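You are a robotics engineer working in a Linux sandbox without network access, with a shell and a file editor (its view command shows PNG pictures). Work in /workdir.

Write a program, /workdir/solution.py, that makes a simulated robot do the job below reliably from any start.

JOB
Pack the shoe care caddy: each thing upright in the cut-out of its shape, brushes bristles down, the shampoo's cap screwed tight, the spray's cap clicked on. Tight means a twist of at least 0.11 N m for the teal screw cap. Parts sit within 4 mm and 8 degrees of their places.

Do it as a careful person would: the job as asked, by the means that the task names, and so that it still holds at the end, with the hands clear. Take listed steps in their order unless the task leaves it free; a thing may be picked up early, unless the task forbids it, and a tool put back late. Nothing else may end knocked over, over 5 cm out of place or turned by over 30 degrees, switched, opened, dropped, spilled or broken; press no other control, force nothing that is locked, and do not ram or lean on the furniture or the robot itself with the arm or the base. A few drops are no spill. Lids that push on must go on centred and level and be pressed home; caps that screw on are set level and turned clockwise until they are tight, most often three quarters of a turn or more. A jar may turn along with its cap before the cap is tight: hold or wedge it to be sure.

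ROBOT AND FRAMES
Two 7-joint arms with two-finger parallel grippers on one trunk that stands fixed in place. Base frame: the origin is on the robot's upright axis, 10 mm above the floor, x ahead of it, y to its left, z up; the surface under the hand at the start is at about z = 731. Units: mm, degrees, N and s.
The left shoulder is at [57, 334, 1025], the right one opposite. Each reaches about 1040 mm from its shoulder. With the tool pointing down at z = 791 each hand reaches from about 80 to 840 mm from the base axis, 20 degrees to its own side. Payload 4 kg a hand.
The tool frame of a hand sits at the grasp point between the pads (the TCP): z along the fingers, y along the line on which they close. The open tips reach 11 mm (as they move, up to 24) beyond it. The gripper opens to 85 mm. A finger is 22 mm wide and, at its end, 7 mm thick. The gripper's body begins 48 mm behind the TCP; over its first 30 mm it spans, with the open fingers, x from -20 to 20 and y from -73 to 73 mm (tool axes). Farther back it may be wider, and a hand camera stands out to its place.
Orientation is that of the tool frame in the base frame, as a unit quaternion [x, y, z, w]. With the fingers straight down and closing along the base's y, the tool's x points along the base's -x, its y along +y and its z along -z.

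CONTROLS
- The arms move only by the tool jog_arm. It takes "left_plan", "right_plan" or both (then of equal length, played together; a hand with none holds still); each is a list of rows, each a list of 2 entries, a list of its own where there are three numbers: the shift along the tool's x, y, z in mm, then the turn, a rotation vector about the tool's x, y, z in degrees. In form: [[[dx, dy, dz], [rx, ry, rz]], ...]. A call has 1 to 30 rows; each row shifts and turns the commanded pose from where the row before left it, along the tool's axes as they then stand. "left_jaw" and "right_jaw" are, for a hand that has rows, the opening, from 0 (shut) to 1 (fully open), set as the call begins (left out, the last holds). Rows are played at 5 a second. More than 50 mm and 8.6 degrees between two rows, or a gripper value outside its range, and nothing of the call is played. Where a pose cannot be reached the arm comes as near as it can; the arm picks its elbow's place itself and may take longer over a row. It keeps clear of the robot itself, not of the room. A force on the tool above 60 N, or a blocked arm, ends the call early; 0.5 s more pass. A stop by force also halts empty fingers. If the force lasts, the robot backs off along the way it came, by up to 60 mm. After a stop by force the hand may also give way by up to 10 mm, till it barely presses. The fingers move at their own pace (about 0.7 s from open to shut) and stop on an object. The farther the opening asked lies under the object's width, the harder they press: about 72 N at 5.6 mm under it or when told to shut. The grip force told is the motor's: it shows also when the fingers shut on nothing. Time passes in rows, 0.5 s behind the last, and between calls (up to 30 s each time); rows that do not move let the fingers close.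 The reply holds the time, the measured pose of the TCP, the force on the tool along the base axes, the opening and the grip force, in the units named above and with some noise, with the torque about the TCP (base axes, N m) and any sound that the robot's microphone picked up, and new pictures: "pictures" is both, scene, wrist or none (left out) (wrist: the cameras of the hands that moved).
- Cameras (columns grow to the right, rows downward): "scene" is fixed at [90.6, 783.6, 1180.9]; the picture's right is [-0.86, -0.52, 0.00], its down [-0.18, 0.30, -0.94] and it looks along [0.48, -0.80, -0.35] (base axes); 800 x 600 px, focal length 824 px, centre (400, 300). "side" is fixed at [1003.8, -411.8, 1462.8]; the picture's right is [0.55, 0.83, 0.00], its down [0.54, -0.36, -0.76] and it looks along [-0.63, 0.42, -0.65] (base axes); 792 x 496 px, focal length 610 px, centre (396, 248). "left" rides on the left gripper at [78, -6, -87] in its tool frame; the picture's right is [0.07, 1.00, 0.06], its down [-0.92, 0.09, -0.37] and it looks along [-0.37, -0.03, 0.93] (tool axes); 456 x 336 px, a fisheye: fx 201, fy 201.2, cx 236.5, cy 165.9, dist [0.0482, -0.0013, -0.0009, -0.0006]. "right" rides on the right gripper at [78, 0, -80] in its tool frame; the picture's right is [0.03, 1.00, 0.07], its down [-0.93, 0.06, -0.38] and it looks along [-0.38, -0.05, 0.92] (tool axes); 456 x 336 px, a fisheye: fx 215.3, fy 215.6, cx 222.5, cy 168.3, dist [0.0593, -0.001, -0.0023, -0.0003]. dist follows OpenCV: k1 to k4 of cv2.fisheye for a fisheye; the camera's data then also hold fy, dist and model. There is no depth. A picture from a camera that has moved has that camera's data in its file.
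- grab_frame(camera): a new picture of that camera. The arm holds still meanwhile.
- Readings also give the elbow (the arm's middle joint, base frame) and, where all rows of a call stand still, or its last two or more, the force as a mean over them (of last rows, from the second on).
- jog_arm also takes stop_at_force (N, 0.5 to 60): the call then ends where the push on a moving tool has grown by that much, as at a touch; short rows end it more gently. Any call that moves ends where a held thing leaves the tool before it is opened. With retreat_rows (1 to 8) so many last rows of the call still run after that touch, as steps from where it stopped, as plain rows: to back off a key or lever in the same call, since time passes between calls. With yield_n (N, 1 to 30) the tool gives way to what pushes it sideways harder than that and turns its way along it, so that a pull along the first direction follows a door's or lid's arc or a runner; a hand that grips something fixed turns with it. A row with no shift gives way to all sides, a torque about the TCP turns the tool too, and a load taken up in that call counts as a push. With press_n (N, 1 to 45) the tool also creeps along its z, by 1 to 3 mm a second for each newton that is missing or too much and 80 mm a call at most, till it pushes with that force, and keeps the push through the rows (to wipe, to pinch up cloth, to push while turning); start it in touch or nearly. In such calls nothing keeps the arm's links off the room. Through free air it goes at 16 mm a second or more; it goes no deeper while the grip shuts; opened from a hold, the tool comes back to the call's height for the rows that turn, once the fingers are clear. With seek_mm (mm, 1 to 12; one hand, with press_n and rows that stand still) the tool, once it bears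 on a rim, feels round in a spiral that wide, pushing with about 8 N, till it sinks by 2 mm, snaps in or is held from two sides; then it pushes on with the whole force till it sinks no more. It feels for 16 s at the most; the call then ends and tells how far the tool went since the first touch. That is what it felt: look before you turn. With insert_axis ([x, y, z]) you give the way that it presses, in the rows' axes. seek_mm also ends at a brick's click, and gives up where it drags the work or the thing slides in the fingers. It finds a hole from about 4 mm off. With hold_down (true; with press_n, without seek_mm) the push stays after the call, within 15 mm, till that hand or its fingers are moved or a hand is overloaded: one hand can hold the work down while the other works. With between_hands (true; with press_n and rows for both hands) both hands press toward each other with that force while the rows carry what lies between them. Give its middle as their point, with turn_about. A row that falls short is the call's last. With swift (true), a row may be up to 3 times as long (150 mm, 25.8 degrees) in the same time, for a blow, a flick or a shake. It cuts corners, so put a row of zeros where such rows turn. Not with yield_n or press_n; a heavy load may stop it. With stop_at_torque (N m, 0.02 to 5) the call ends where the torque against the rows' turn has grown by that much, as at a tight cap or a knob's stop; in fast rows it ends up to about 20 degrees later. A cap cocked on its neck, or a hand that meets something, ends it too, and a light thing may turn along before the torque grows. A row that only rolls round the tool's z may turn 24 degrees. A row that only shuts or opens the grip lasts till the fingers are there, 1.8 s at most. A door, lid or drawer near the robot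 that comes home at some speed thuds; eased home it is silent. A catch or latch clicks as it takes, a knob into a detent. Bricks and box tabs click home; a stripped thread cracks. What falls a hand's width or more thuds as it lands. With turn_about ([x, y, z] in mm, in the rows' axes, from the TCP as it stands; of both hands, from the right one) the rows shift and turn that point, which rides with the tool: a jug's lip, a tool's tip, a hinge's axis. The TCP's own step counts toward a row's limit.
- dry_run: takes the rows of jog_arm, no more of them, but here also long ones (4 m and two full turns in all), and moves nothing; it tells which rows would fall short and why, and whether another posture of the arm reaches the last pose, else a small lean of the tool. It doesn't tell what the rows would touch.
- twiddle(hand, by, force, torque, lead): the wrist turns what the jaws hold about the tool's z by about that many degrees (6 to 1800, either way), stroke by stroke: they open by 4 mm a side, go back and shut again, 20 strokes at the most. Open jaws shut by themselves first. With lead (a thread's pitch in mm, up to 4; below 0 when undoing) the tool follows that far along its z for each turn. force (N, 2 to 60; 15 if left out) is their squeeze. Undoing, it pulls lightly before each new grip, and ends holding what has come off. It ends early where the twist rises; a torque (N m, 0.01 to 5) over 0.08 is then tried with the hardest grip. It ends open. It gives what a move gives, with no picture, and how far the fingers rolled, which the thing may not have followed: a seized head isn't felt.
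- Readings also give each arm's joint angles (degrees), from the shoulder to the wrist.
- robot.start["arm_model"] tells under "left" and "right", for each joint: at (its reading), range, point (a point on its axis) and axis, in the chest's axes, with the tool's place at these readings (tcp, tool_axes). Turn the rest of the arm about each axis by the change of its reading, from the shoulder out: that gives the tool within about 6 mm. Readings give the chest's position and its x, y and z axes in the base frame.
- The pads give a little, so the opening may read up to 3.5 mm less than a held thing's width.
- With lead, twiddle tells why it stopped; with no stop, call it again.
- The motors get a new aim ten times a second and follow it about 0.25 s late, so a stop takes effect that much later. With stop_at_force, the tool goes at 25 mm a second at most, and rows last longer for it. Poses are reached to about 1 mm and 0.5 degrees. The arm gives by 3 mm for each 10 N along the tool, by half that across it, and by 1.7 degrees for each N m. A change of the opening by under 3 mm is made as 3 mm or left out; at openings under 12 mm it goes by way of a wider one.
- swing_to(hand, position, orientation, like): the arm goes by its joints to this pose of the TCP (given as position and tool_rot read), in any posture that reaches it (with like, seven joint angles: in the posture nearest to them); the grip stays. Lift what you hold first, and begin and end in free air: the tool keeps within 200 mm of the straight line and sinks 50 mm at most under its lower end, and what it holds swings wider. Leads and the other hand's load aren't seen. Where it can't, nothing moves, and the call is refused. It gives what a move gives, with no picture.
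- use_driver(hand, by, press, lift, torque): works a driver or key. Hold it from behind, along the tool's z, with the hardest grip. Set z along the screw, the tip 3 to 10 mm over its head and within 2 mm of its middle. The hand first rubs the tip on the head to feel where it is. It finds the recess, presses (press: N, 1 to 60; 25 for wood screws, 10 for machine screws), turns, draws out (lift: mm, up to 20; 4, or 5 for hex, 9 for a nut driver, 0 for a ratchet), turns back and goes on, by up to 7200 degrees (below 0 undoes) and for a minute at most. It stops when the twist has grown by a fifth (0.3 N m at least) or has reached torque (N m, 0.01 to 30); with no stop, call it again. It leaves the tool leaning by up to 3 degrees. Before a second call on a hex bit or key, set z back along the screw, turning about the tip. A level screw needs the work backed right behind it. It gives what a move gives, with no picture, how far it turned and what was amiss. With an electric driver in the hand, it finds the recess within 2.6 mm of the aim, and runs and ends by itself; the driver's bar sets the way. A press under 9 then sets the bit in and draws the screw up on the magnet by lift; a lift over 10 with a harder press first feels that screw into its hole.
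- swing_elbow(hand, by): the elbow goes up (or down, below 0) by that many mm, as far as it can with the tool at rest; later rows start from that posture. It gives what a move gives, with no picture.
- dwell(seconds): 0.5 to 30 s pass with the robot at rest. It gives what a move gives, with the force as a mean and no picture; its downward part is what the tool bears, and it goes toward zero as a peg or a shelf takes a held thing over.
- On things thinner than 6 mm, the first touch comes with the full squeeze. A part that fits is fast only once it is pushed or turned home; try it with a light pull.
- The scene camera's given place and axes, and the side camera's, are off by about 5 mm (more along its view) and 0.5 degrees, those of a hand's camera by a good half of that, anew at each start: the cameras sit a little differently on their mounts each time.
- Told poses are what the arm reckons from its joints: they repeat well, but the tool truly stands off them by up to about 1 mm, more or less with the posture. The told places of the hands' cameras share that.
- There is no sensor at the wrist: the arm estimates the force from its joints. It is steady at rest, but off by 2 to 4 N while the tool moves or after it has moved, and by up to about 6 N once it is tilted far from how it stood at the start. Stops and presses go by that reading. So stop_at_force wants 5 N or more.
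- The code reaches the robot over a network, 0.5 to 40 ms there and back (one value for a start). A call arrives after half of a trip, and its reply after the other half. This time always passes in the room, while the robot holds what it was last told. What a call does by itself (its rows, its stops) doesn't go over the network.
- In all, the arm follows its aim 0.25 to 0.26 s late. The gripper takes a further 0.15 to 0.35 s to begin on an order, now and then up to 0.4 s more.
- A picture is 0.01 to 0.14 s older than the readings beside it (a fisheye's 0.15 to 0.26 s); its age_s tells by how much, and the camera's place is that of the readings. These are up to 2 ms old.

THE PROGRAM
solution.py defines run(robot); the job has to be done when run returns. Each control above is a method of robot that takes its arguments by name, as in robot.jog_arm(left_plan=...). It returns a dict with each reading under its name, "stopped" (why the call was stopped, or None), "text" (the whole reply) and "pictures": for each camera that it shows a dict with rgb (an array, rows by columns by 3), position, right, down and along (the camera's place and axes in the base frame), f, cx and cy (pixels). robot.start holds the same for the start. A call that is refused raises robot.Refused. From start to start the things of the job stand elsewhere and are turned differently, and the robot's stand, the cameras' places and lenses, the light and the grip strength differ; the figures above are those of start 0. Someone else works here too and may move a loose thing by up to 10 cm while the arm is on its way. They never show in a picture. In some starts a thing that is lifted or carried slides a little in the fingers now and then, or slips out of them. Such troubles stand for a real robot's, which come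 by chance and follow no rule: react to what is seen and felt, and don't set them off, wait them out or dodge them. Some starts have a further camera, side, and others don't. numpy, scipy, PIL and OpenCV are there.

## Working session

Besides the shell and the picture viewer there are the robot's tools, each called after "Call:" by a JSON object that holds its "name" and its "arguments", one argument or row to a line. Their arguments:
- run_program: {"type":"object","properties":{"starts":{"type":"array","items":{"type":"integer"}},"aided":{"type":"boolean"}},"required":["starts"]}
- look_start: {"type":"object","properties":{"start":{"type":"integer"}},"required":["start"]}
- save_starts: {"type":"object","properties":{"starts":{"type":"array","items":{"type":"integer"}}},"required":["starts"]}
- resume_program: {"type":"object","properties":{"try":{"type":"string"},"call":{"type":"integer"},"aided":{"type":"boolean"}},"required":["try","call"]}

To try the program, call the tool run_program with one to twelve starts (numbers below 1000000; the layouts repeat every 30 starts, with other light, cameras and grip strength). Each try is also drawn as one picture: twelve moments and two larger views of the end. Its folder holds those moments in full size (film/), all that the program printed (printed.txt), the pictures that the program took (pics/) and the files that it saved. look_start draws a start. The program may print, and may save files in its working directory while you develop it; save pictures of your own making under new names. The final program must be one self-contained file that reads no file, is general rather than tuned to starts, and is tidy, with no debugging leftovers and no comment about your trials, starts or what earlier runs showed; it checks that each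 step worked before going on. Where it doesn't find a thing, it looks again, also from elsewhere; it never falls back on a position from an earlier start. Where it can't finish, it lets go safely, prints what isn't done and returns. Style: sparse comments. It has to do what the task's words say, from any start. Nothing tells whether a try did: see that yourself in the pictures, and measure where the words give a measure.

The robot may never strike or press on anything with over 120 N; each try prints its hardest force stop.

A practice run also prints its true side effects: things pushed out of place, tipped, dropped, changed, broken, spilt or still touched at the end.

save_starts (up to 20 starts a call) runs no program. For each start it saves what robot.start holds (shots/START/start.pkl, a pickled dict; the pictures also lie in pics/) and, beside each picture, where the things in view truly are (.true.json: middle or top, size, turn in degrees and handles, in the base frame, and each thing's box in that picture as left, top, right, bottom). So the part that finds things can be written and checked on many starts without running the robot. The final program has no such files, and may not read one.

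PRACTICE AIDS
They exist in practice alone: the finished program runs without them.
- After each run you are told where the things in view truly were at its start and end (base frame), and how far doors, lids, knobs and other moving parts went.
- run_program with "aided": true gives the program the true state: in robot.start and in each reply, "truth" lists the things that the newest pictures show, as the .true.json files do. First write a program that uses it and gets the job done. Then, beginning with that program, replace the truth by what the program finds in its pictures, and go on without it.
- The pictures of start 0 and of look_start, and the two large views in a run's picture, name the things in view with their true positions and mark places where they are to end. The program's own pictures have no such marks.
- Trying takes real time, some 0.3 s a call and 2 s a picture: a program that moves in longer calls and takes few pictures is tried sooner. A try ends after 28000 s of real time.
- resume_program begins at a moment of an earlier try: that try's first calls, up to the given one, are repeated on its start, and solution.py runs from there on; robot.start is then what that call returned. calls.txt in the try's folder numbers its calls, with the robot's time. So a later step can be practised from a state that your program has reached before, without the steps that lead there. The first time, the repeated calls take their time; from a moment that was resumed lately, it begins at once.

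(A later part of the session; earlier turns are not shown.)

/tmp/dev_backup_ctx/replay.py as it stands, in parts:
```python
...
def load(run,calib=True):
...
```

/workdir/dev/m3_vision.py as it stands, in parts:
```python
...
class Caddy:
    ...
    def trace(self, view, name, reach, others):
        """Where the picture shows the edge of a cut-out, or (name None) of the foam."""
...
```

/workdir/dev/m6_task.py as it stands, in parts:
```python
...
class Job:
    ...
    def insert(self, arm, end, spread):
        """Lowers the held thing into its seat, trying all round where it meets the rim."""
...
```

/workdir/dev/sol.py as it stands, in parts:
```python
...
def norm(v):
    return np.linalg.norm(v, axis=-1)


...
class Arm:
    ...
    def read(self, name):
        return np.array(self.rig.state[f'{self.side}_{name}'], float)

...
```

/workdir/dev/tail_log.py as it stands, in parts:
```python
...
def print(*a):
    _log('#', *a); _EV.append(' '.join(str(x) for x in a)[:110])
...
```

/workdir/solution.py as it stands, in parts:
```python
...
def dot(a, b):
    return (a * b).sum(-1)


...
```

View /workdir/runs/027_start2025/film.png

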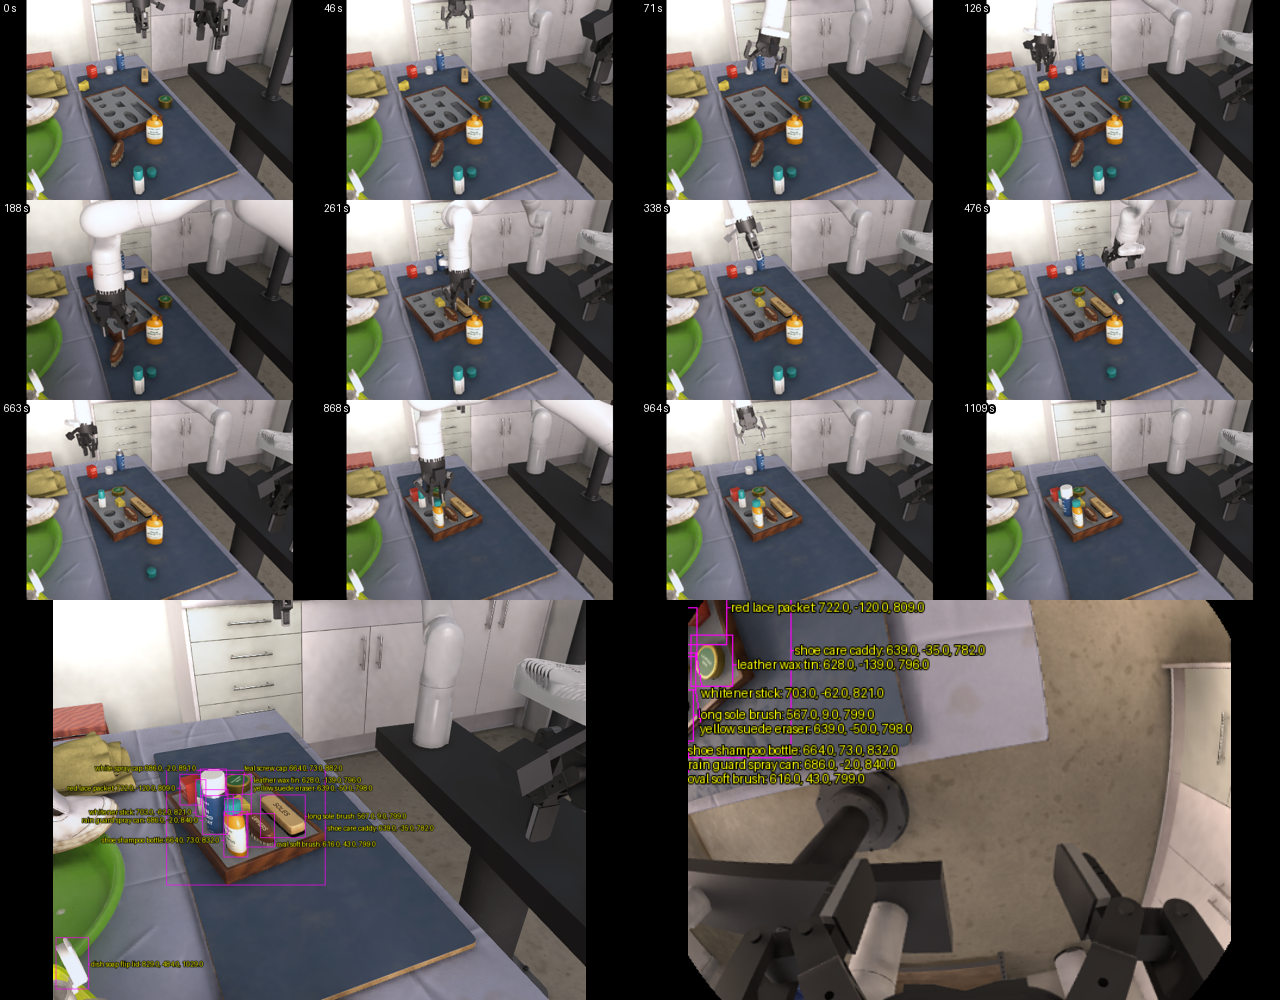

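```bash
cd /workdir && sed -n 1,60p dev/m6_task.py | head -5; grep -n 'def \|^class ' dev/m6_task.py; sed -n 255,325p dev/m6_task.py; sed -n 350,440p dev/m6_task.py; sed -n 550,630p dev/m6_task.py
```

```text
# ---------------------------------------------------------------- looking

VIEW_SPOTS = unit([(x, y, 1) for x in (-0.5, 0, 0.5) for y in (-0.4, -0.2, 0)])
10:class Lookout:
13:    def __init__(self, rig):
18:    def rest_pose(self, arm):
21:    def park(self, arm):
27:    def send(self, arm, pose, jaw):
37:    def look_at(self, arm, target, distance, wish):
53:    def look_around(self, target, bearings, slant, distance=200, name=None):
62:    def sweep(self, arm, spread=1.0):
70:    def find_caddy(self, views):
86:    def survey(self):
116:    def recover_caddy(self, view):
123:    def check_caddy(self):
130:    def examine(self, lead, rejected):
147:    def locate(self, name):
168:    def track(self, arm, thing, views):
185:class Hold:
188:    def __init__(self, thing, width, pose, view, others):
195:    def shown_edges(thing, view, others):
206:    def known_edges(thing, view):
211:    def follow(self, view, doubt=0.06):
235:class Job:
236:    def __init__(self, robot):
242:    def scene(self):
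245:    def reach_for(self, thing, move, views):
262:    def grip(self, arm, thing, width):
269:    def take_hold(self, arm, thing, grasp):
277:    def pick(self, thing, move, views):
282:    def still_held(self, arm):
290:    def carry(self, arm, end):
303:    def lower(self, arm, end):
312:    def insert(self, arm, end, spread):
326:    def planner_for(self, arm):
329:    def hover(self, arm, doubt):
350:    def deliver(self, arm):
359:    def set_down(self, arm, end):
366:    def release(self, arm):
374:    def shift(self, thing, move, views):
382:    def move_aside(self, name):
390:    def bring_on(self, thing, views):
397:    def withdraw(self, arm):
403:    def pass_over(self, thing, views):
430:    def make_room(self, thing, _):
445:    def fish_out(self, thing, views):
463:    def draw_free(self, thing, views):
482:    def turn_till_stiff(self, arm, poses, idle):
490:    def measure_twist(self, arm, axis, width, angle):
497:    def screw_tight(self, cap, views):
509:        def thread(turned):
529:    def press_home(self, cap):
552:    def advance(self, name):
570:    def let_go(self):
578:    def attempt(self, subject, step, *arguments):
589:    def review(self):
598:    def due(self, name):
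602:    def pack(self):
612:    def finish(self):
624:def run(robot):
            if arm.pose.p[2] - (thing.pose @ grasp.pose).p[2] > 3:
                raise Setback(f'the fingers met something on their way to the {thing.name}')
            arm.move(arm.aim + 2 * UP)
        else:
            self.lookout.track(arm, thing, views)
            arm.move(thing.pose @ grasp.pose, stop_at_force=7)

    def grip(self, arm, thing, width):
        arm.set_jaw(width - thing.kind.squeeze)
        if not arm.grips(width):
            arm.play([], rest=2)
        if not arm.grips(width):
            raise Setback(f'the fingers did not close on the {thing.name}')

    def take_hold(self, arm, thing, grasp):
        # The pads centre and square the thing; along them it stays where it was.
        miss = arm.pose.inverse @ thing.pose @ grasp.pose
        pose = Pose(miss.p * [1, 0, 1], turn(turn_of(miss.R) * LEFT)) @ grasp.pose.inverse
        arm.hold, thing.held = Hold(thing, grasp.width, pose, arm.look(), self.scene.around(thing.name)), True
        for names in (self.done, self.fastened, self.scene.capped):
            names.discard(thing.name)

    def pick(self, thing, move, views):
        self.reach_for(thing, move, views)
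        self.grip(move.arm, thing, move.grasp.width)
        self.take_hold(move.arm, thing, move.grasp)

    def still_held(self, arm):
        hold = arm.hold
        hold.thing.pose = arm.pose @ hold.pose
        if not arm.grips(hold.width):
            arm.hold, hold.thing.held = None, False
            hold.thing.pose += UP * (self.scene.ground(hold.thing.centre) - hold.thing.corners[:, 2].min())
            raise Setback(f'the {hold.thing.name} slipped out of the fingers')

    def carry(self, arm, end):
        """Brings the held thing to just above a pose, no higher than what is on the way asks for."""
        hold, relief = arm.hold, Relief(self.scene, [arm.hold.thing.name])
        goal = end @ hold.pose.inverse + UP * (relief.depths(hold.thing.at(end).points)[0] + 12)
        bulk = np.concatenate([gripping_hand(hold.width), hold.thing.at(hold.pose).points])
        way = line(arm.aim, goal, arm.spin_to(goal), step=15)
        margin = 0 if len(way) < 3 else -1
        height = max(pose.p[2] + relief.depths(arm.within_reach(pose)(bulk))[margin] for pose in [arm.aim, *way]) + 12
        stopped = arm.travel(goal, height)['stopped']
        self.still_held(arm)
        if stopped:
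            raise Setback(f'the {hold.thing.name} met something on its way')

    def lower(self, arm, end):
        """Lowers the held thing from where it was carried to, till it bears on something."""
        goal = end @ arm.hold.pose.inverse
        mouth = Relief(self.scene, [arm.hold.thing.name]).depths(arm.hold.thing.at(end).points)[0]
        for gap in (7, 3):
            arm.move(goal + UP * (mouth + gap), stop_at_force=6)
        arm.move(goal + -12 * UP, step=1.5, stop_at_force=6)
        self.still_held(arm)

    def insert(self, arm, end, spread):
        """Lowers the held thing into its seat, trying all round where it meets the rim."""
        thing = arm.hold.thing
        rise = CAP_TRAVEL.get(thing.name, 3) + 3
        for hop in at_height([(0, 0), *ellipse(spread, spread, 5)[[0, 2, 4, 1, 3]]], 0):
            self.lower(arm, end + rz(lean_and_yaw(arm.aim.R)[1]) @ hop)
            if thing.name == 'spray cap' and thing.pose.p[2] - end.p[2] < 15 and not self.rig.heard('snap'):
                arm.press(10, rest=2)
                self.still_held(arm)
            if thing.pose.p[2] - end.p[2] <= rise:
                return True
            arm.move(arm.aim + 8 * UP)
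        return False

    def deliver(self, arm):
        """Puts the held thing into its cut-out or onto its neck."""
        name = arm.hold.thing.name
        for spread, doubt in ((1.0, 0.06), (-1.6, 0.3), (2.3, 0.0)):
            if self.insert(arm, self.hover(arm, doubt), spread):
                self.scene.capped |= {name} & HOSTS.keys()
                return
        raise Setback(f'the {name} did not go into its place')

    def set_down(self, arm, end):
        for _ in range(3):
            self.carry(arm, end)
            if not arm.hold.follow(arm.look()):
                break
        self.lower(arm, end)

    def release(self, arm):
        if arm.hold:
            arm.hold.thing.held = False
        arm.hold = None
        if arm.aim.p[2] < self.lookout.ceiling + 20:
            arm.set_jaw(arm.opening + JAW_ROOM * (arm.read('grasp_force') > 2 and arm.opening > 4))
            arm.move(Pose(at_height(arm.aim.p, self.lookout.ceiling + 30), arm.aim.R), step=25)

    def shift(self, thing, move, views):
        self.pick(thing, move, views)
        if norm(move.end.p - self.scene.goal(thing.name).p) < 1:
            self.deliver(move.arm)
        else:
            self.set_down(move.arm, move.end)
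        self.release(move.arm)

    def move_aside(self, name):
        thing, views = self.lookout.locate(name)
        move = Planner(self.scene, self.arms, name).add_stands(thing.pose).choose(thing.pose)
        if np.isfinite(move.cost):
            self.shift(thing, move, views)
        elif not self.fish_out(thing, views):
            raise Setback(f'the {name} cannot be moved')

    def bring_on(self, thing, views):
        """Takes the thing to its place, or to a stop on the way there."""
        move = Planner(self.scene, self.arms, thing.name).add_goal().choose(thing.pose)
        if np.isfinite(move.cost):
            self.shift(thing, move, views)
        return np.isfinite(move.cost)

    def withdraw(self, arm):
        arm.hold = None
        arm.set_jaw(arm.opening + JAW_ROOM)
        arm.move(arm.aim + -90 * arm.aim.R[:, 2], step=20)
        self.lookout.park(arm)

    def pass_over(self, thing, views):
        """Rights a thing that one hand cannot, by passing it to the other."""
        planner = Planner(self.scene, self.arms, thing.name).add_stands(thing.pose, thing.pose.tilt - 40)
        if not (moves := planner.handover(thing.pose)):
            return False
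        give, take = moves
        self.pick(thing, give, views)
        for _ in range(2):
            give.arm.travel(give.end @ give.arm.hold.pose.inverse, give.end.p[2])
            self.still_held(give.arm)
            give.arm.hold.follow(give.arm.look())
        thing.pose = thing.pose @ give.end.inverse @ take.start
        goal = thing.pose @ take.grasp.pose
        try:
            take.arm.travel(goal + -70 * goal.R[:, 2], 0, take.grasp.width + JAW_ROOM)
            take.arm.move(goal, step=5, rest=1, stop_at_force=7)
            if norm(take.arm.pose.p - goal.p) > 4:
                raise Setback(f'the other hand did not get to the {thing.name}')
            self.grip(take.arm, thing, take.grasp.width)
            self.take_hold(take.arm, thing, take.grasp)
            take.arm.hold.origin = take.end
        finally:
            self.withdraw(give.arm if take.arm.hold else take.arm)
        self.set_down(take.arm, take.end)
        self.release(take.arm)
        return True

    def make_room(self, thing, _):
        """Moves the neighbour that is most in the way to a free place; a packed one only if that surely helps."""
        scene, costs = self.scene, {}
        places = np.array([thing.centre, scene.goal(thing.name).p])
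        for name in sorted(scene.things.keys() - {thing.name, *scene.capped, *map(HOSTS.get, scene.capped)}):
            other = scene.things[name]
            if (gap := norm((other.corners[:, None] - places)[..., :2]).min() - other.shape.height / 2) < 70:
                cost = Planner(scene, self.arms, thing.name, without=name).add_goal().choose(thing.pose).cost
                if np.isfinite(cost) or gap < 25 and name not in self.done:
                    costs[name] = gap / 20 + min(cost, 100) + 30 * (name in self.done)
        if name := min(costs, key=costs.get, default=None):
            raise Setback('the spray cap did not click')

    def advance(self, name):
        """Looks at a thing and takes the next step with it."""
        thing, views = self.lookout.locate(name)
        if name in HOSTS and name not in self.fastened and self.scene.in_place(thing, CAP_TRAVEL[name]):
            if name == 'screw cap':
                self.screw_tight(thing, views)
            elif not self.rig.heard('snap'):
                self.press_home(thing)
            self.fastened.add(name)
        elif self.scene.in_place(thing):
            self.done.add(name)
        elif name in self.scene.capped and norm(thing.pose.p - self.scene.goal(name).p) > 20:
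            self.scene.capped.remove(name)
            self.done.remove(HOSTS[name])
        elif not any(remedy(thing, views) for remedy in (
                self.bring_on, self.pass_over, self.make_room, self.fish_out, self.draw_free)):
            raise Setback(f'there is no way to take the {name} to its place')

    def let_go(self):
        """Sets down what a hand still holds and lifts the hands clear."""
        for arm in self.arms:
            with suppress(Setback, self.rig.robot.Refused):
                if arm.hold:
                    self.set_down(arm, self.planner_for(arm).add_stands(arm.hold.origin).best_end() or arm.hold.origin)
            self.release(arm)

    def attempt(self, subject, step, *arguments):
        try:
            step(*arguments)
        except (Setback, self.rig.robot.Refused) as trouble:
            self.troubles[subject] = str(trouble)
            if self.scene:
                self.scene.setbacks[subject] += 1
            self.let_go()
            return False
        return True

    def review(self):
        """Takes off the done list whatever is no longer seen in its place; a cap vouches for what it sits on."""
        self.lookout.check_caddy()
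        views = self.lookout.look_around(self.scene.caddy.pose.p, (45, 135, 225, 315), 28, 270)
        for name in self.done - {HOSTS[cap] for cap in self.scene.capped}:
            thing = self.scene.settle(self.scene.things[name], views, (3, 2))
            if thing.score < 0.35 or not self.scene.in_place(thing):
                self.done.discard(name)

    def due(self, name):
        ready = name not in HOSTS or HOSTS[name] in self.done
        return ready and name not in self.done and self.rig.state['time_s'] < PATIENCE

    def pack(self):
        if not any(self.attempt('caddy', self.lookout.survey) for _ in range(3)):
            return
        for _ in range(4):
            for name, _ in product(KINDS, range(7)):
                if self.due(name):
                    self.attempt(name, self.advance, name)
            if self.attempt('caddy', self.review) and len(self.done) == len(KINDS):
                return

    def finish(self):
        self.let_go()
        for arm in self.arms:
            self.lookout.park(arm)
        for name in KINDS:
            if name not in self.done:
                reason = self.troubles.get(name) or self.troubles.get('caddy', 'not in its place')
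                print(f'Not done: {name} ({reason}).')
        if len(self.done) == len(KINDS):
            print('The caddy is packed and both caps are on.')


def run(robot):
    job = Job(robot)
    try:
        job.pack()
    finally:
        job.finish()
```

```bash
cd /workdir && cat runs/027_start2025/pics/006_right.json; echo; awk '{print $4}' runs/027_start2025/calls.txt | sort | uniq -c; awk 'NF>4' runs/02[678]_*/calls.txt | head; ls runs/027_start2025/pics | grep 'scene.png' | tr '\n' ' '; echo; ls runs/027_start2024/pics | grep 'scene.png' | tr '\n' ' '
```

```text
{"position": [580.6, -235.5, 1216.9], "right": [-0.0848, -0.9961, -0.0225], "down": [-0.9771, 0.0787, 0.1977], "along": [-0.1952, 0.0387, -0.98], "f": 216.3, "cx": 223.9, "cy": 158.7, "fy": 216.6, "dist": [0.0749, -0.0027, 0.0004, -0.0004], "model": "fisheye", "age_s": 0.221}
    195 grab_frame
    353 jog_arm
      9 swing_elbow
000_scene.png 
000_scene.png 
```

```bash
cd /workdir && cat > dev/picks.py <<'EOF'
import glob, json, os, sys, numpy as np
ends={}
for f in ('/tmp/b26.txt','/tmp/b27.txt'):
    for line in open(f):
        s,rest=line.split(':'); ends[s]=np.array(rest.replace(';',' ').split(),float).reshape(11,4)
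names=['caddy','bottle','can','stick','packet','sole','oval','eraser','tin','teal','white']
def tcp_list(d):
    out=[]
    for f in sorted(glob.glob(d+'/pics/*_[lr]*t.json')):
        c=json.load(open(f)); n,side=os.path.basename(f)[:-5].split('_')
        C=np.array([c['right'],c['down'],c['along']]).T
        M={'left':np.array([[0.07,1,0.06],[-0.92,0.09,-0.37],[-0.37,-0.03,0.93]]).T,'right':np.array([[0.03,1,0.07],[-0.93,0.06,-0.38],[-0.38,-0.05,0.92]]).T}
        if n=='000':
            globals().setdefault('mount',{})[side]=np.diag([-1,1,-1])@C; continue
        R=C@np.linalg.inv(mount[side]); p=np.array(c['position'])-R@np.array([78,-3,-84.])
        out.append((int(n),side,p,R,f[:-5]+'.png'))
    return out
def events(d):
    s=d.split('start')[1]; E=ends[s]; c=E[0]; a=np.radians(c[3]); Rc=np.array([[np.cos(a),np.sin(a)],[-np.sin(a),np.cos(a)]])
    calls={int(l.split()[0]):(float(l.split()[1]),l.split()[3]) for l in open(d+'/calls.txt')}
    L=tcp_list(d); ev=[]
    for i in range(1,len(L)-1):
        n,side,p,R,f=L[i]; n0,s0,p0,R0,_=L[i-1]
        # a hold picture: follows a picture just above, a few calls earlier
        if s0==side and 3<=n-n0<=9 and 3<np.linalg.norm(p-p0)<75 and (p-p0)@R[:,2]>3 and np.trace(R.T@R0)>2.9 and p[2]-c[2]<110:
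            n1,s1,p1,R1,f1=L[i+1]
            k=np.linalg.norm(E[1:9,:2]-p1[:2],axis=1)
            ev.append((n,calls[n][0],names[1+k.argmin()] if k.min()<26 and s1==side and n1-n<=4 else '??',f,f1,n1-n,p1[2]-c[2]))
    return ev
if __name__=='__main__':
    for d in sorted(glob.glob('runs/02[678]_*')):
        if d.split('start')[1] not in ends: continue
        ev=events(d)
        print(d[-4:],len(ev),' '.join(e[2] if e[2]!='??' else '??(%d,+%d,z%d)'%(e[0],e[5],e[6]) for e in ev))
EOF
python dev/picks.py
```

```text
2010 1 ??(77,+3,z27)
2011 2 ??(287,+3,z41) ??(455,+3,z59)
2012 1 ??(252,+2,z69)
2013 0 
2014 2 ??(271,+3,z42) ??(356,+3,z18)
2015 2 ??(283,+3,z43) ??(317,+3,z68)
2016 2 ??(146,+2,z27) ??(438,+3,z76)
2017 2 ??(111,+2,z52) ??(346,+44,z182)
2018 2 ??(110,+3,z25) ??(280,+3,z38)Traceback (most recent call last):
  File "/workdir/dev/picks.py", line 33, in <module>
    ev=events(d)
  File "/workdir/dev/picks.py", line 28, in events
    ev.append((n,calls[n][0],names[1+k.argmin()] if k.min()<26 and s1==side and n1-n<=4 else '??',f,f1,n1-n,p1[2]-c[2]))
                 ~~~~~^^^
KeyError: 439
```

```bash
cd /workdir && python - <<'EOF'
import sys; sys.path.insert(0,'dev')
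from picks import *
d='runs/027_start2025'; c=ends['2025'][0]
for n,side,p,R,f in tcp_list(d)[14:75]:
    print(n,side[0],(p-[0,0,c[2]]).round().astype(int).tolist(),int(np.degrees(np.arccos(-R[2,2]))),end=' | ')
EOF
echo; sed -n 40,75p runs/027_start2025/calls.txt | awk '{printf "%s:%s ", $1, substr($4,1,1)}'; echo; sed -n 168,183p dev/m6_task.py; sed -n 245,260p dev/m6_task.py; sed -n 436,441p runs/026_start2019/calls.txt; ls runs/026_start2019/pics | tail -4
```

```text
46 l [670, 154, 209] 14 | 48 l [643, 357, 209] 14 | 51 l [427, 324, 200] 30 | 54 l [447, 49, 211] 14 | 58 r [728, -311, 162] 15 | 61 r [744, -334, 163] 29 | 66 r [721, -272, 167] 30 | 69 r [765, -283, 88] 14 | 71 r [765, -282, 49] 14 | 73 r [765, -282, 26] 14 | 76 r [765, -282, 27] 14 | 79 r [630, -46, 68] 14 | 87 r [623, -61, 162] 14 | 90 r [650, -46, 157] 29 | 94 r [635, -39, 157] 29 | 97 l [677, 220, 166] 29 | 100 l [663, 159, 161] 29 | 103 l [673, 187, 161] 14 | 
40:s 41:j 42:g 43:j 44:j 45:g 46:j 47:g 48:s 49:j 50:j 51:g 52:j 53:g 54:j 55:g 56:j 57:g 58:j 59:j 60:g 61:j 62:g 63:j 64:j 65:j 66:j 67:j 68:j 69:g 70:j 71:g 72:j 73:j 74:g 75:j 
    def track(self, arm, thing, views):
        """Sharpens the thing's pose with a picture from where the hand is."""
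        view, others = arm.look(), self.scene.around(thing.name)
        seen = thing.at(thing.pose).fit([view], (4, 3, 2), others, (50, 50, 0.5, 0.5, 0.5, 50))
        if norm(seen.corners - thing.corners).mean() > 4 or seen.rate([view], others) < 0.3:
            raise Setback(f'the {thing.name} is no longer where it was')
        tipping = 0.01 if self.scene.rest(thing)[1] < 1 else 3
        views.append(view)
        thing.fit(views, (2, 1.5), others, (50, 50, 1, tipping, tipping, 50))


# ---------------------------------------------------------------- packing

PATIENCE = 6000.0
TIGHT = 0.11

    def reach_for(self, thing, move, views):
        """Brings the open fingers down around the thing, looking at it on the way."""
        arm, grasp, thing.pose = move.arm, move.grasp, move.start
        lowest = (thing.pose @ grasp.pose)(gripping_hand(grasp.width))[:, 2].min()
        clear = UP * (thing.corners[:, 2].max() - lowest + 6)
        self.lookout.send(arm, thing.pose @ grasp.pose + clear + 40 * UP, grasp.width + JAW_ROOM)
        self.lookout.track(arm, thing, views)
        arm.move(thing.pose @ grasp.pose + clear, rest=1)
        self.lookout.track(arm, thing, views)
        if arm.move(thing.pose @ grasp.pose, step=5, rest=1, stop_at_force=7)['stopped']:
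            if arm.pose.p[2] - (thing.pose @ grasp.pose).p[2] > 3:
                raise Setback(f'the fingers met something on their way to the {thing.name}')
            arm.move(arm.aim + 2 * UP)
        else:
            self.lookout.track(arm, thing, views)
            arm.move(thing.pose @ grasp.pose, stop_at_force=7)
480_right.json
480_right.png
482_right.json
482_right.png<stdin>:5: RuntimeWarning: invalid value encountered in arccos
Traceback (most recent call last):
  File "<stdin>", line 5, in <module>
ValueError: cannot convert float NaN to integer
```

```bash
cd /workdir && python - <<'EOF'
import re
s=open('dev/picks.py').read()
a=s.index('def events'); b=s.index("if __name__")
s=s[:a]+'''def events(d):
    s=d.split('start')[1]; E=ends[s]; c=E[0]
    L=tcp_list(d); ev=[]; i=0
    def same(a,b): return a[1]==b[1] and np.linalg.norm((a[2]-b[2])[:2])<7 and b[2][2]<a[2][2]+3 and np.trace(a[3].T@b[3])>2.97
    while i<len(L)-1:
        j=i
        while j+1<len(L) and same(L[j],L[j+1]) and j-i<3: j+=1
        if j-i>=2 and abs(L[i][2][2]-L[i+1][2][2]-40)<4:
            n,side,p,R,f=L[j]; n1,s1,p1,R1,f1=L[j+1]
            k=np.linalg.norm(E[1:9,:2]-p1[:2],axis=1)
            name=names[1+k.argmin()] if k.min()<30 and s1==side and n1-n<=4 and p1[2]-c[2]<150 else '??'
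            if np.linalg.norm(p[:2]-E[1,:2])<15 and n1-n>12: name='screw'
            ev.append((n,0,name,f,f1,n1-n,p1[2]-c[2],j))
        i=j+1
    return ev
'''+s[b:]
open('dev/picks.py','w').write(s)
EOF
python dev/picks.py
```

```text
2010 11 eraser oval sole tin stick packet bottle bottle screw can ??(458,+2,z159)
2011 14 eraser oval sole tin stick packet ??(360,+4,z28) ??(395,+2,z25) ??(430,+3,z67) bottle bottle screw can ??(603,+2,z151)
2012 11 eraser oval sole tin stick packet bottle bottle screw can ??(452,+2,z151)
2013 11 eraser oval sole tin stick packet bottle bottle screw can ??(474,+2,z164)
2014 11 eraser oval sole tin stick packet bottle bottle screw can ??(479,+2,z152)
2015 13 eraser oval sole tin ??(226,+2,z60) stick packet bottle bottle screw ??(435,+3,z167) can ??(502,+2,z163)
2016 12 ??(83,+9,z161) oval ??(151,+2,z67) tin stick ??(266,+3,z47) packet bottle bottle screw can ??(474,+2,z164)
2017 12 eraser oval sole tin stick packet bottle bottle screw ??(412,+3,z146) can can
2018 11 eraser oval ??(148,+3,z62) tin stick packet bottle bottle screw can can
2019 11 eraser oval sole tin stick packet bottle bottle screw can ??(444,+2,z166)
2020 15 eraser oval sole tin stick packet bottle ??(342,+2,z75) ??(377,+4,z30) can ??(433,+2,z155) bottle ??(523,+2,z26) bottle screw
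2021 14 eraser ??(173,+3,z18) ??(210,+3,z26) oval sole tin stick packet bottle bottle screw can ??(554,+3,z155) ??(573,+3,z155)
2022 11 eraser oval sole tin stick packet bottle bottle screw can ??(443,+2,z165)
2023 15 ??(84,+7,z154) eraser oval ??(177,+6,z167) sole tin stick packet ??(330,+6,z150) ??(368,+2,z70) bottle bottle screw can ??(553,+2,z153)
2024 11 eraser oval sole tin stick packet bottle bottle screw can ??(426,+2,z162)
2025 16 eraser oval sole tin ??(218,+5,z163) ??(254,+2,z24) ??(290,+6,z164) ??(322,+4,z51) stick packet bottle bottle screw ??(522,+3,z159) can ??(569,+2,z162)
2026 13 eraser oval ??(143,+5,z146) ??(171,+6,z145) sole tin stick packet bottle bottle screw can ??(503,+2,z158)
2027 13 eraser oval sole ??(185,+6,z173) tin stick packet ??(314,+2,z79) bottle bottle screw can ??(516,+2,z162)
2028 11 ??(78,+6,z80) oval sole tin stick packet bottle bottle screw can ??(439,+4,z168)
2030 11 eraser oval sole tin stick packet bottle ??(328,+2,z151) screw can ??(440,+2,z172)
2031 12 eraser ??(113,+2,z46) oval sole tin stick packet bottle ??(336,+3,z150) screw can ??(448,+2,z163)
2032 13 eraser oval ??(160,+5,z161) sole tin stick ??(288,+3,z135) packet bottle bottle screw can can
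2033 12 eraser oval sole tin stick ??(283,+2,z49) packet bottle bottle screw can ??(493,+2,z152)
2034 11 eraser oval sole tin stick packet bottle bottle screw can ??(443,+2,z152)
2035 11 eraser oval sole tin stick packet bottle bottle screw can ??(434,+2,z158)
2036 11 eraser oval sole tin stick packet bottle bottle screw can ??(454,+2,z167)
2037 11 eraser oval sole tin stick packet bottle bottle screw can ??(435,+3,z167)
2038 11 eraser oval sole tin stick packet bottle bottle screw can ??(436,+2,z164)
2039 14 eraser oval sole ??(197,+6,z156) tin stick ??(292,+3,z25) ??(328,+3,z48) packet bottle bottle screw can ??(527,+2,z151)
2059 14 ??(104,+2,z43) eraser oval sole tin ??(299,+2,z27) ??(336,+2,z78) stick packet bottle bottle screw can ??(567,+2,z156)
```

```bash
cd /workdir && python - <<'EOF'
import sys; sys.path.insert(0,'dev')
from picks import *
import cv2
want={'2015':[226,435],'2016':[83],'2017':[412],'2020':[342,377,523],'2021':[173,554],'2023':[84,177,330,368],'2025':[218,290,522],'2026':[143,171],'2027':[185,314],'2028':[78],'2031':[113],'2032':[160,288],'2039':[197],'2059':[104,299]}
tiles=[]
for d in sorted(glob.glob('runs/02[678]_*')):
    s=d[-4:]
    if s not in want: continue
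    for e in events(d):
        if e[0] in want[s]:
            ims=[cv2.resize(cv2.imread(f)[:,40:-40],(250,224),interpolation=cv2.INTER_AREA) for f in e[3:5]]
            t=np.hstack(ims+[np.zeros((224,8,3),np.uint8)]); cv2.putText(t,f'{s}:{e[0]}',(3,18),0,0.6,(0,255,255),2); tiles.append(t)
print(len(tiles))
for k in range(2):
    T=tiles[k*15:k*15+15]; T+= [np.zeros_like(tiles[0])]*(15-len(T))
    cv2.imwrite(f'viz/slips{k}.png',np.vstack([np.hstack(T[i:i+3]) for i in range(0,15,3)]))
EOF
```

```text
27
```

View /workdir/viz/slips0.png

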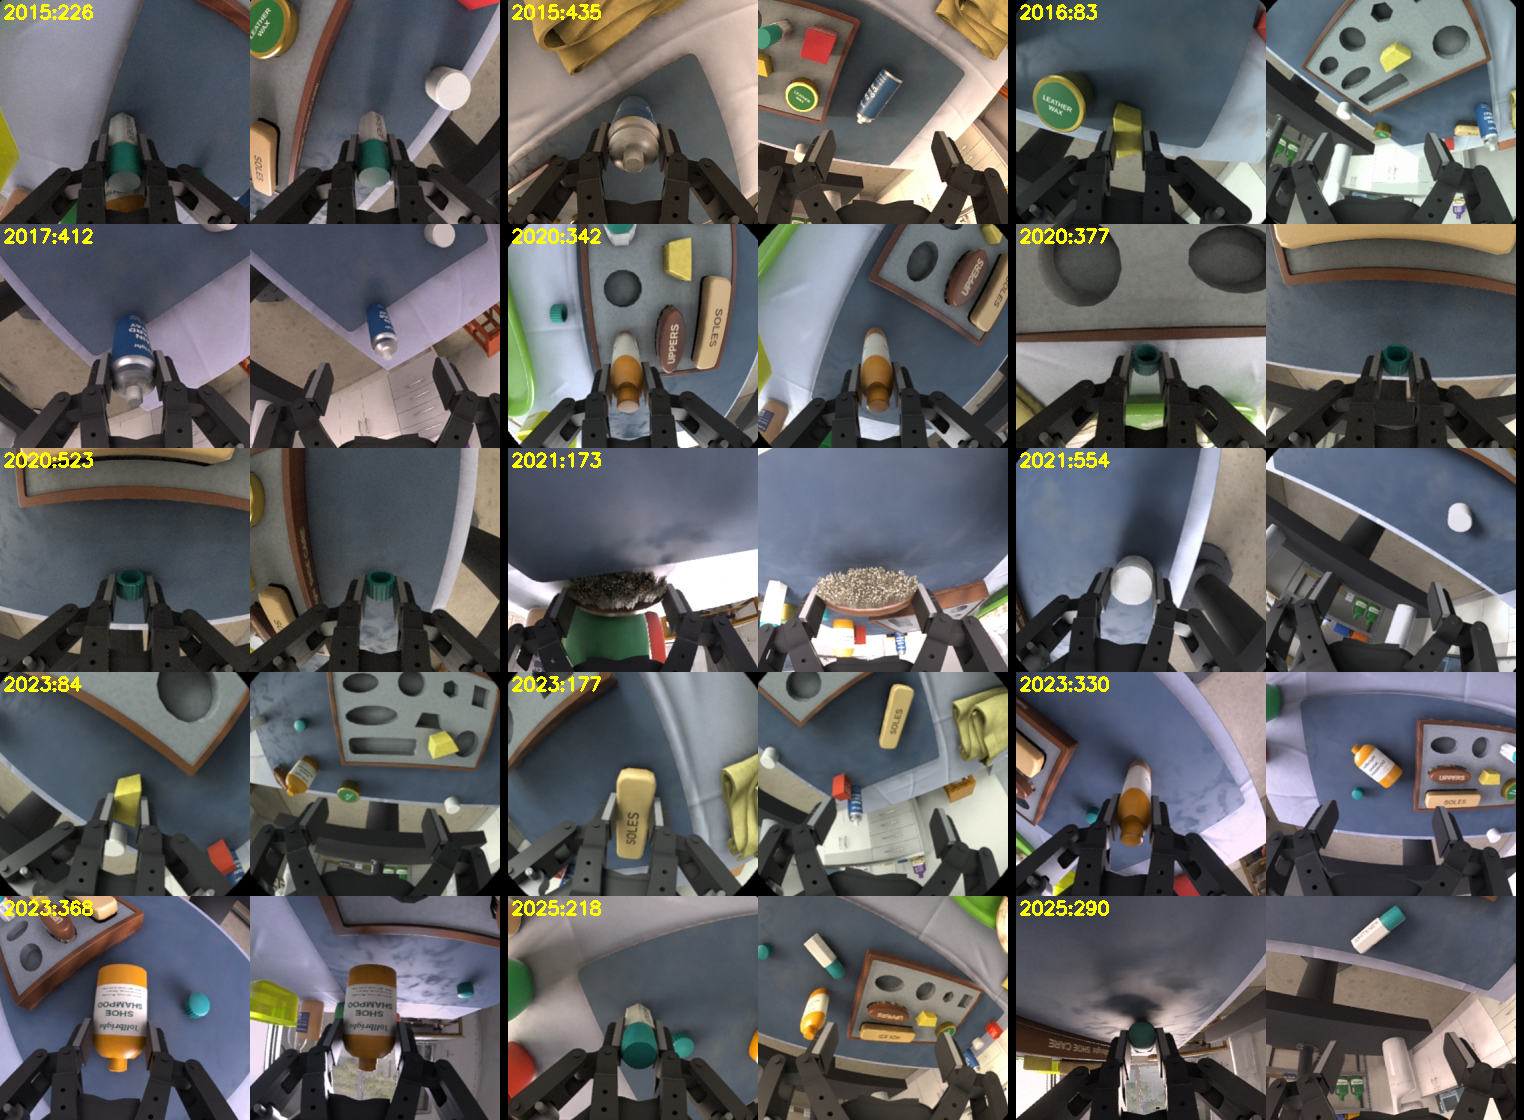

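View /workdir/viz/slips1.png

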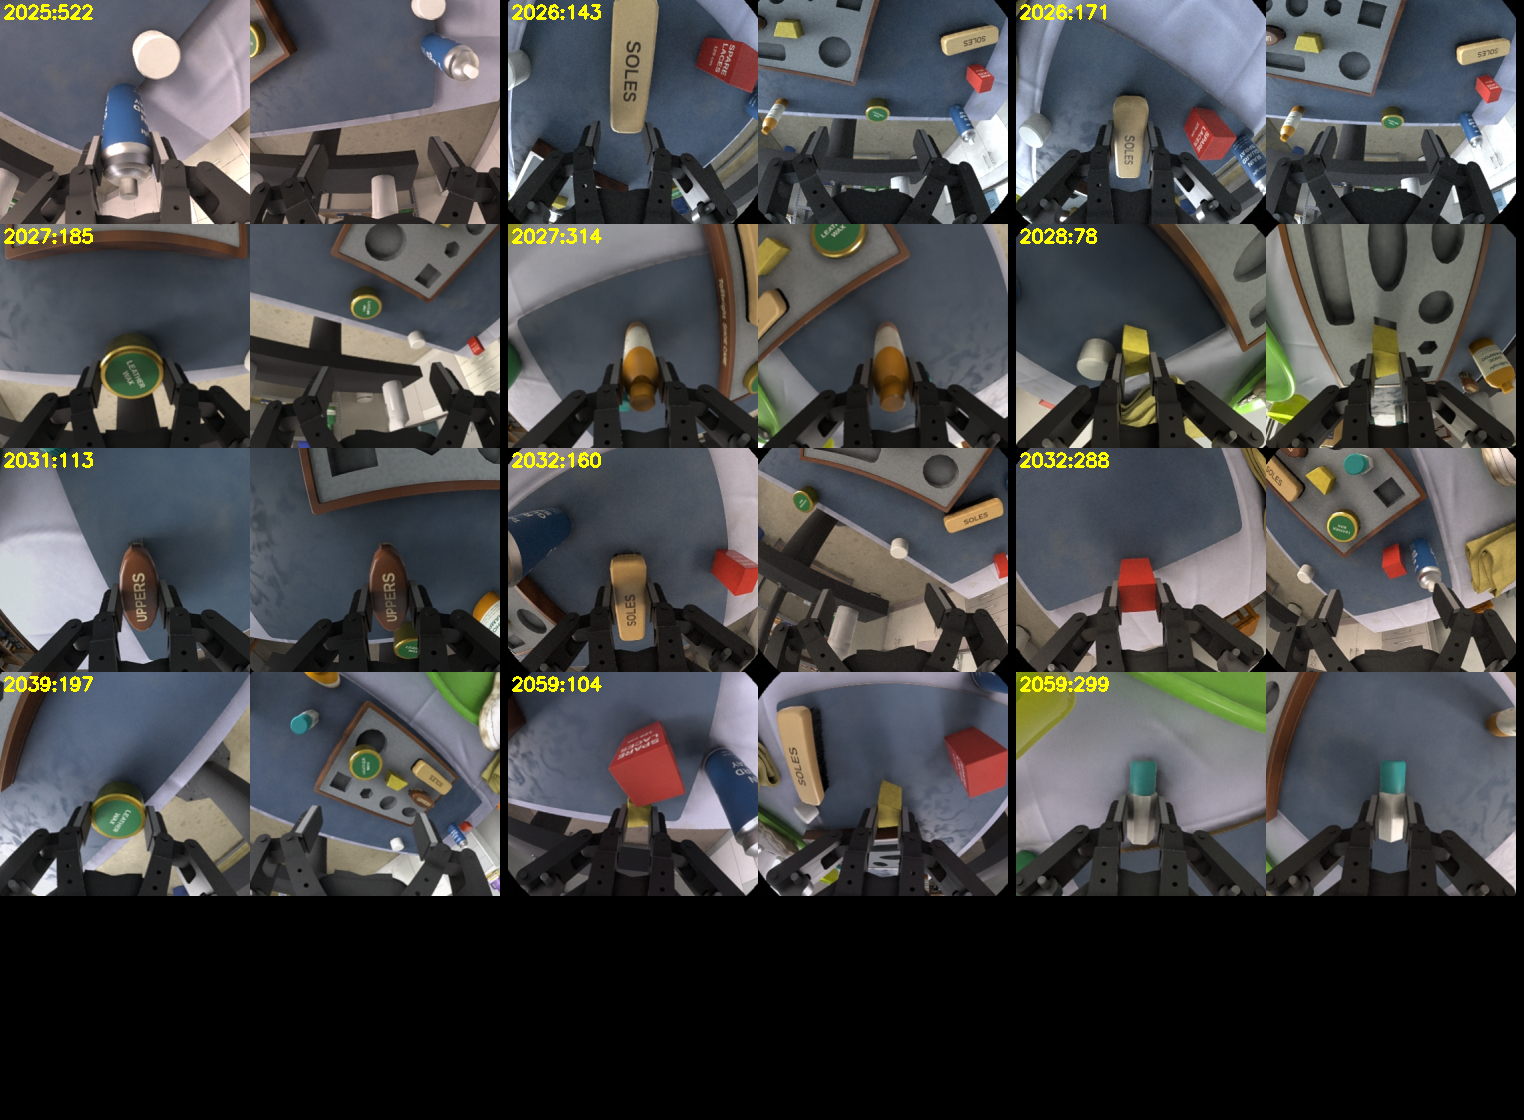

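```bash
cd /workdir && python - <<'EOF'
import sys; sys.path.insert(0,'dev')
from picks import *
import cv2
tiles=[]
for d in sorted(glob.glob('runs/02[678]_*')):
    s=d[-4:]
    if s not in '2015 2016 2020 2021 2023 2025 2027 2032 2033 2036 2039 2059'.split(): continue
    E=ends[s]
    fs=[x[4] for x in tcp_list(d)[-4:]]
    cams=[json.load(open(f[:-4]+'.json')) for f in fs]
    k=int(np.argmax([np.dot(np.array(c['position'][:2])-E[0,:2],E[8,:2]-E[0,:2]) for c in cams]))
    c=cams[k]; im=cv2.imread(fs[k])
    v=np.array([c['right'],c['down'],c['along']])@((E[0,:3]+E[4,:3])/2-c['position']); th=np.arctan2(np.hypot(*v[:2]),v[2])
    u=v[:2]/np.hypot(*v[:2])*th*c['f']+[c['cx'],c['cy']]
    t=cv2.resize(cv2.getRectSubPix(im,(230,210),tuple(map(float,u))),(391,357),interpolation=cv2.INTER_CUBIC)
    cv2.putText(t,s,(3,18),0,0.6,(0,255,255),2); tiles.append(t)
cv2.imwrite('viz/ends.png',np.vstack([np.hstack(tiles[i:i+4]) for i in range(0,12,4)]))
EOF
grep -nE "open\(|pickle|truth|\.save|imwrite|imread|print\(" solution.py; sed -n 1,22p solution.py
```

```text
2085:                print(f'Not done: {name} ({reason}).')
2087:            print('The caddy is packed and both caps are on.')
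"""Packs the shoe care caddy, finding everything with the two hand cameras."""
from collections import Counter
from contextlib import suppress
from dataclasses import dataclass
from functools import cached_property, lru_cache
from itertools import product

import cv2
import numpy as np
from scipy import fft, ndimage
from scipy.spatial import ConvexHull, cKDTree
from scipy.spatial.transform import Rotation

AHEAD, LEFT, UP = np.eye(3)
DOWN = np.diag([-1.0, 1.0, -1.0])
STILL = [[0.0, 0.0, 0.0], [0.0, 0.0, 0.0]]
OPEN = 85.0


class Setback(Exception):
    """A step did not work; the scene has to be looked at again."""
```

View /workdir/viz/ends.png

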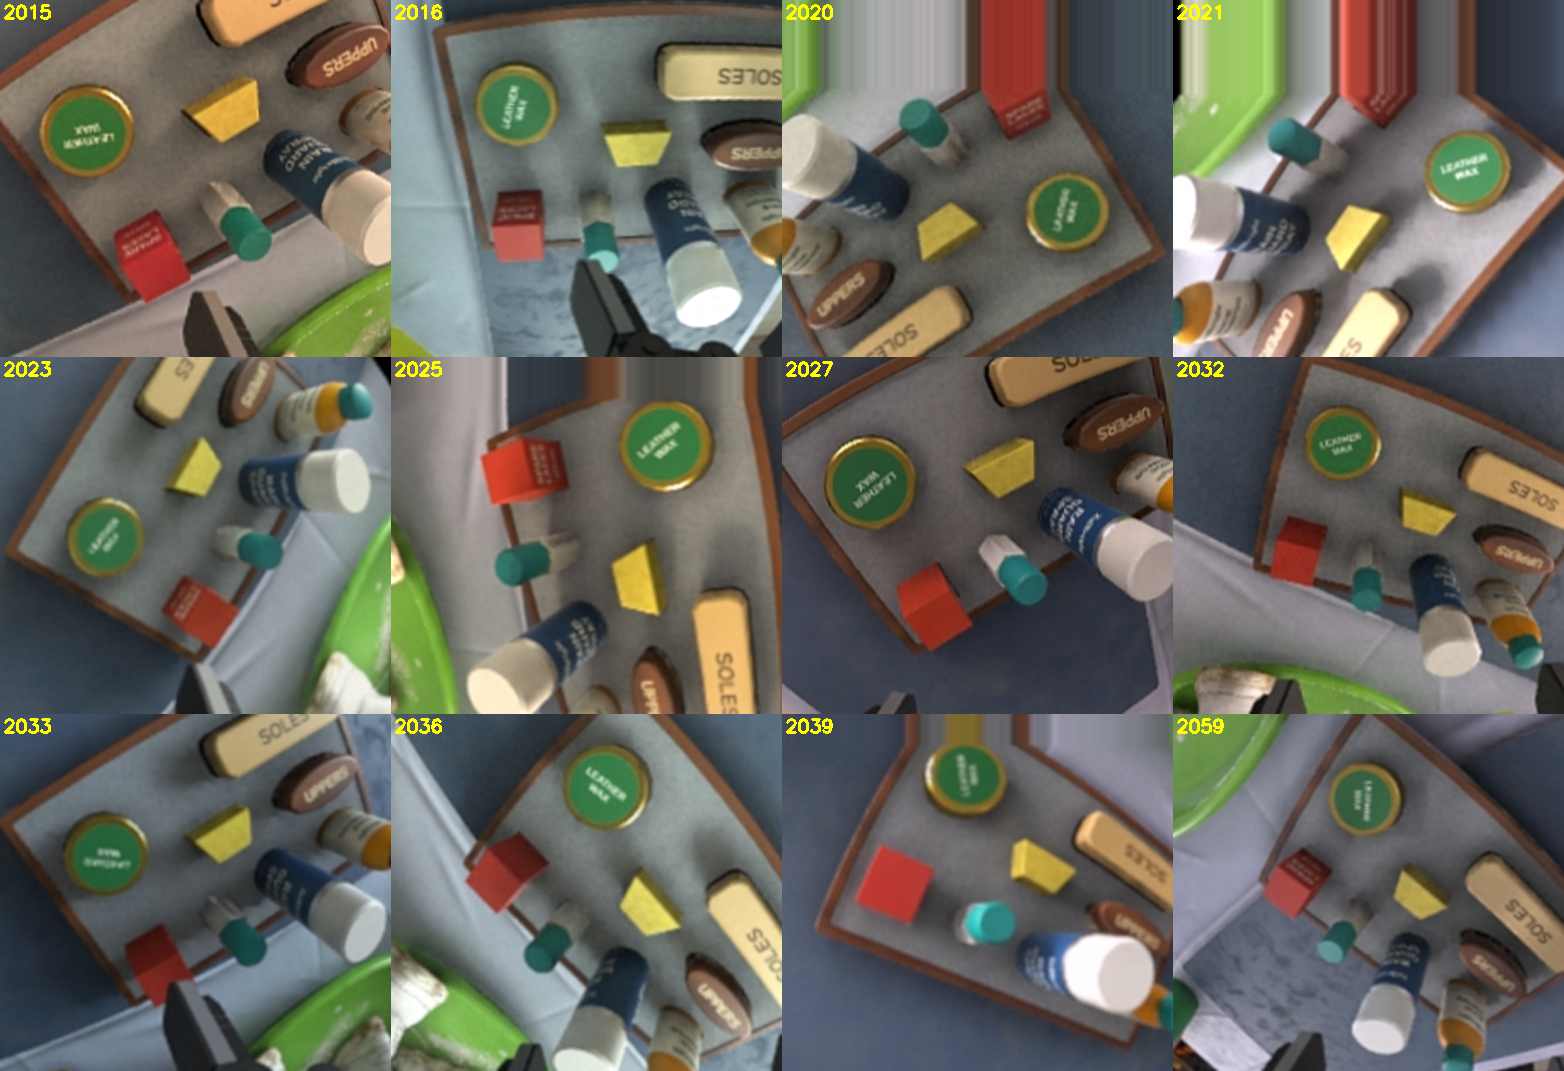

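```bash
cd /workdir && python - <<'EOF'
import sys; sys.path.insert(0,'dev')
from picks import *
import cv2
rows=[]
for d in sorted(glob.glob('runs/028_*')):
    s=d[-4:]
    if s not in '2032 2033 2039'.split(): continue
    E=ends[s]; a=np.radians(E[4,3]); nrm=np.array([-np.sin(a),np.cos(a),0]); cand=[]
    first=[e[0] for e in events(d) if e[2]=='packet'][-1]+8
    for x in tcp_list(d):
        if x[0]<first: continue
        c=json.load(open(x[4][:-4]+'.json')); w=E[4,:3]+[0,0,10]-c['position']
        v=np.array([c['right'],c['down'],c['along']])@w; th=np.arctan2(np.hypot(*v[:2]),v[2])
        u=v[:2]/np.hypot(*v[:2])*th*(1+c['dist'][0]*th*th)*c['f']+[c['cx'],c['cy']]
        if 30<u[0]<426 and 25<u[1]<230: cand.append((abs(w@nrm)/np.linalg.norm(w)**3,x[4],u))
    cand.sort(key=lambda z:-z[0])
    T=[cv2.resize(cv2.getRectSubPix(cv2.imread(f),(90,90),tuple(map(float,u))),(300,300),interpolation=cv2.INTER_CUBIC) for _,f,u in cand[:4]]
    r=np.hstack(T); cv2.putText(r,s,(3,18),0,0.6,(0,255,255),2); rows.append(r)
cv2.imwrite('viz/packets.png',np.vstack(rows))
EOF
```

```text
(no output)
```

View /workdir/viz/packets.png

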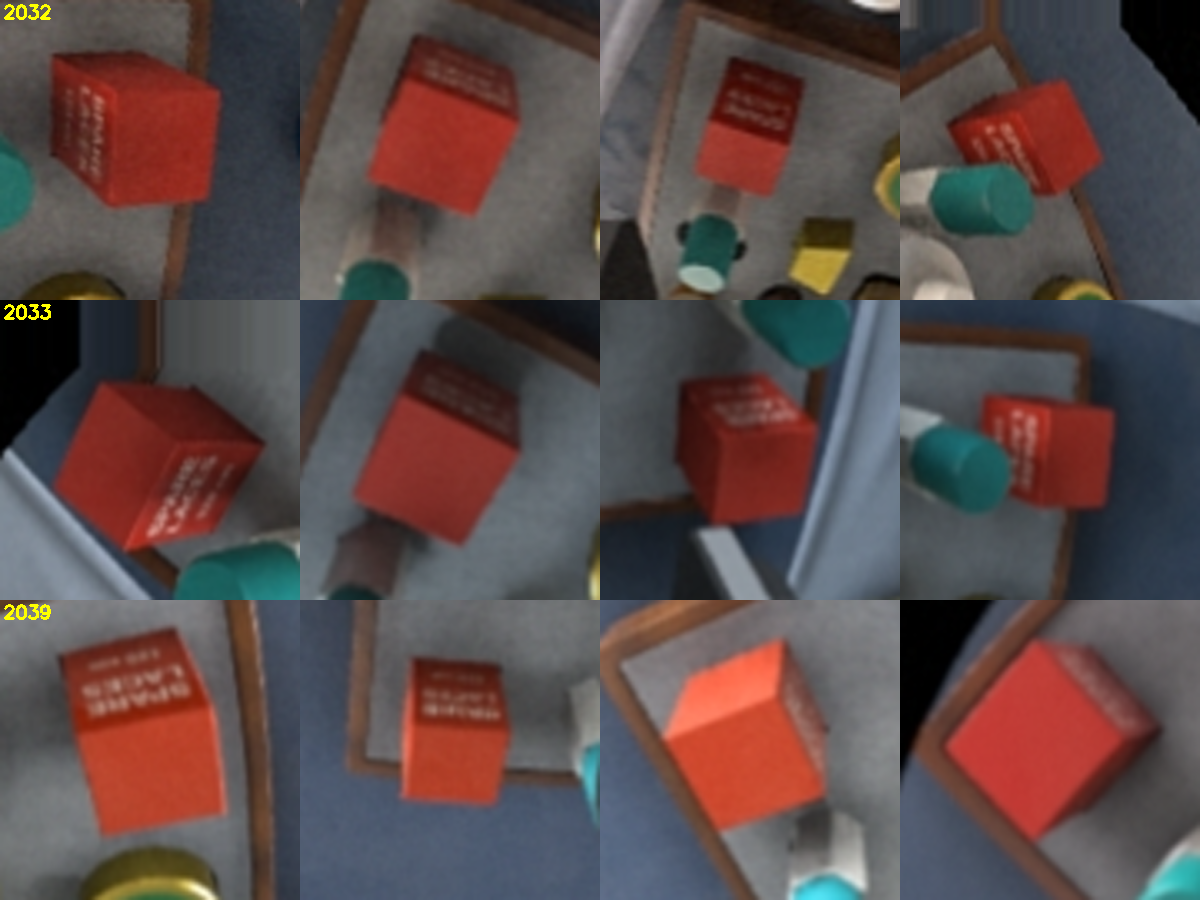

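```bash
cd /workdir && python -m py_compile solution.py && wc -l solution.py && n=0; for d in runs/02[678]_*; do [ -f $d/solution.py ] && cmp -s $d/solution.py solution.py && n=$((n+1)); done; echo "identical to $n tried copies"; cat runs/02[678]_*/printed.txt | sort | uniq -c
```

```text
2095 solution.py
identical to 31 tried copies
     30 The caddy is packed and both caps are on.
```

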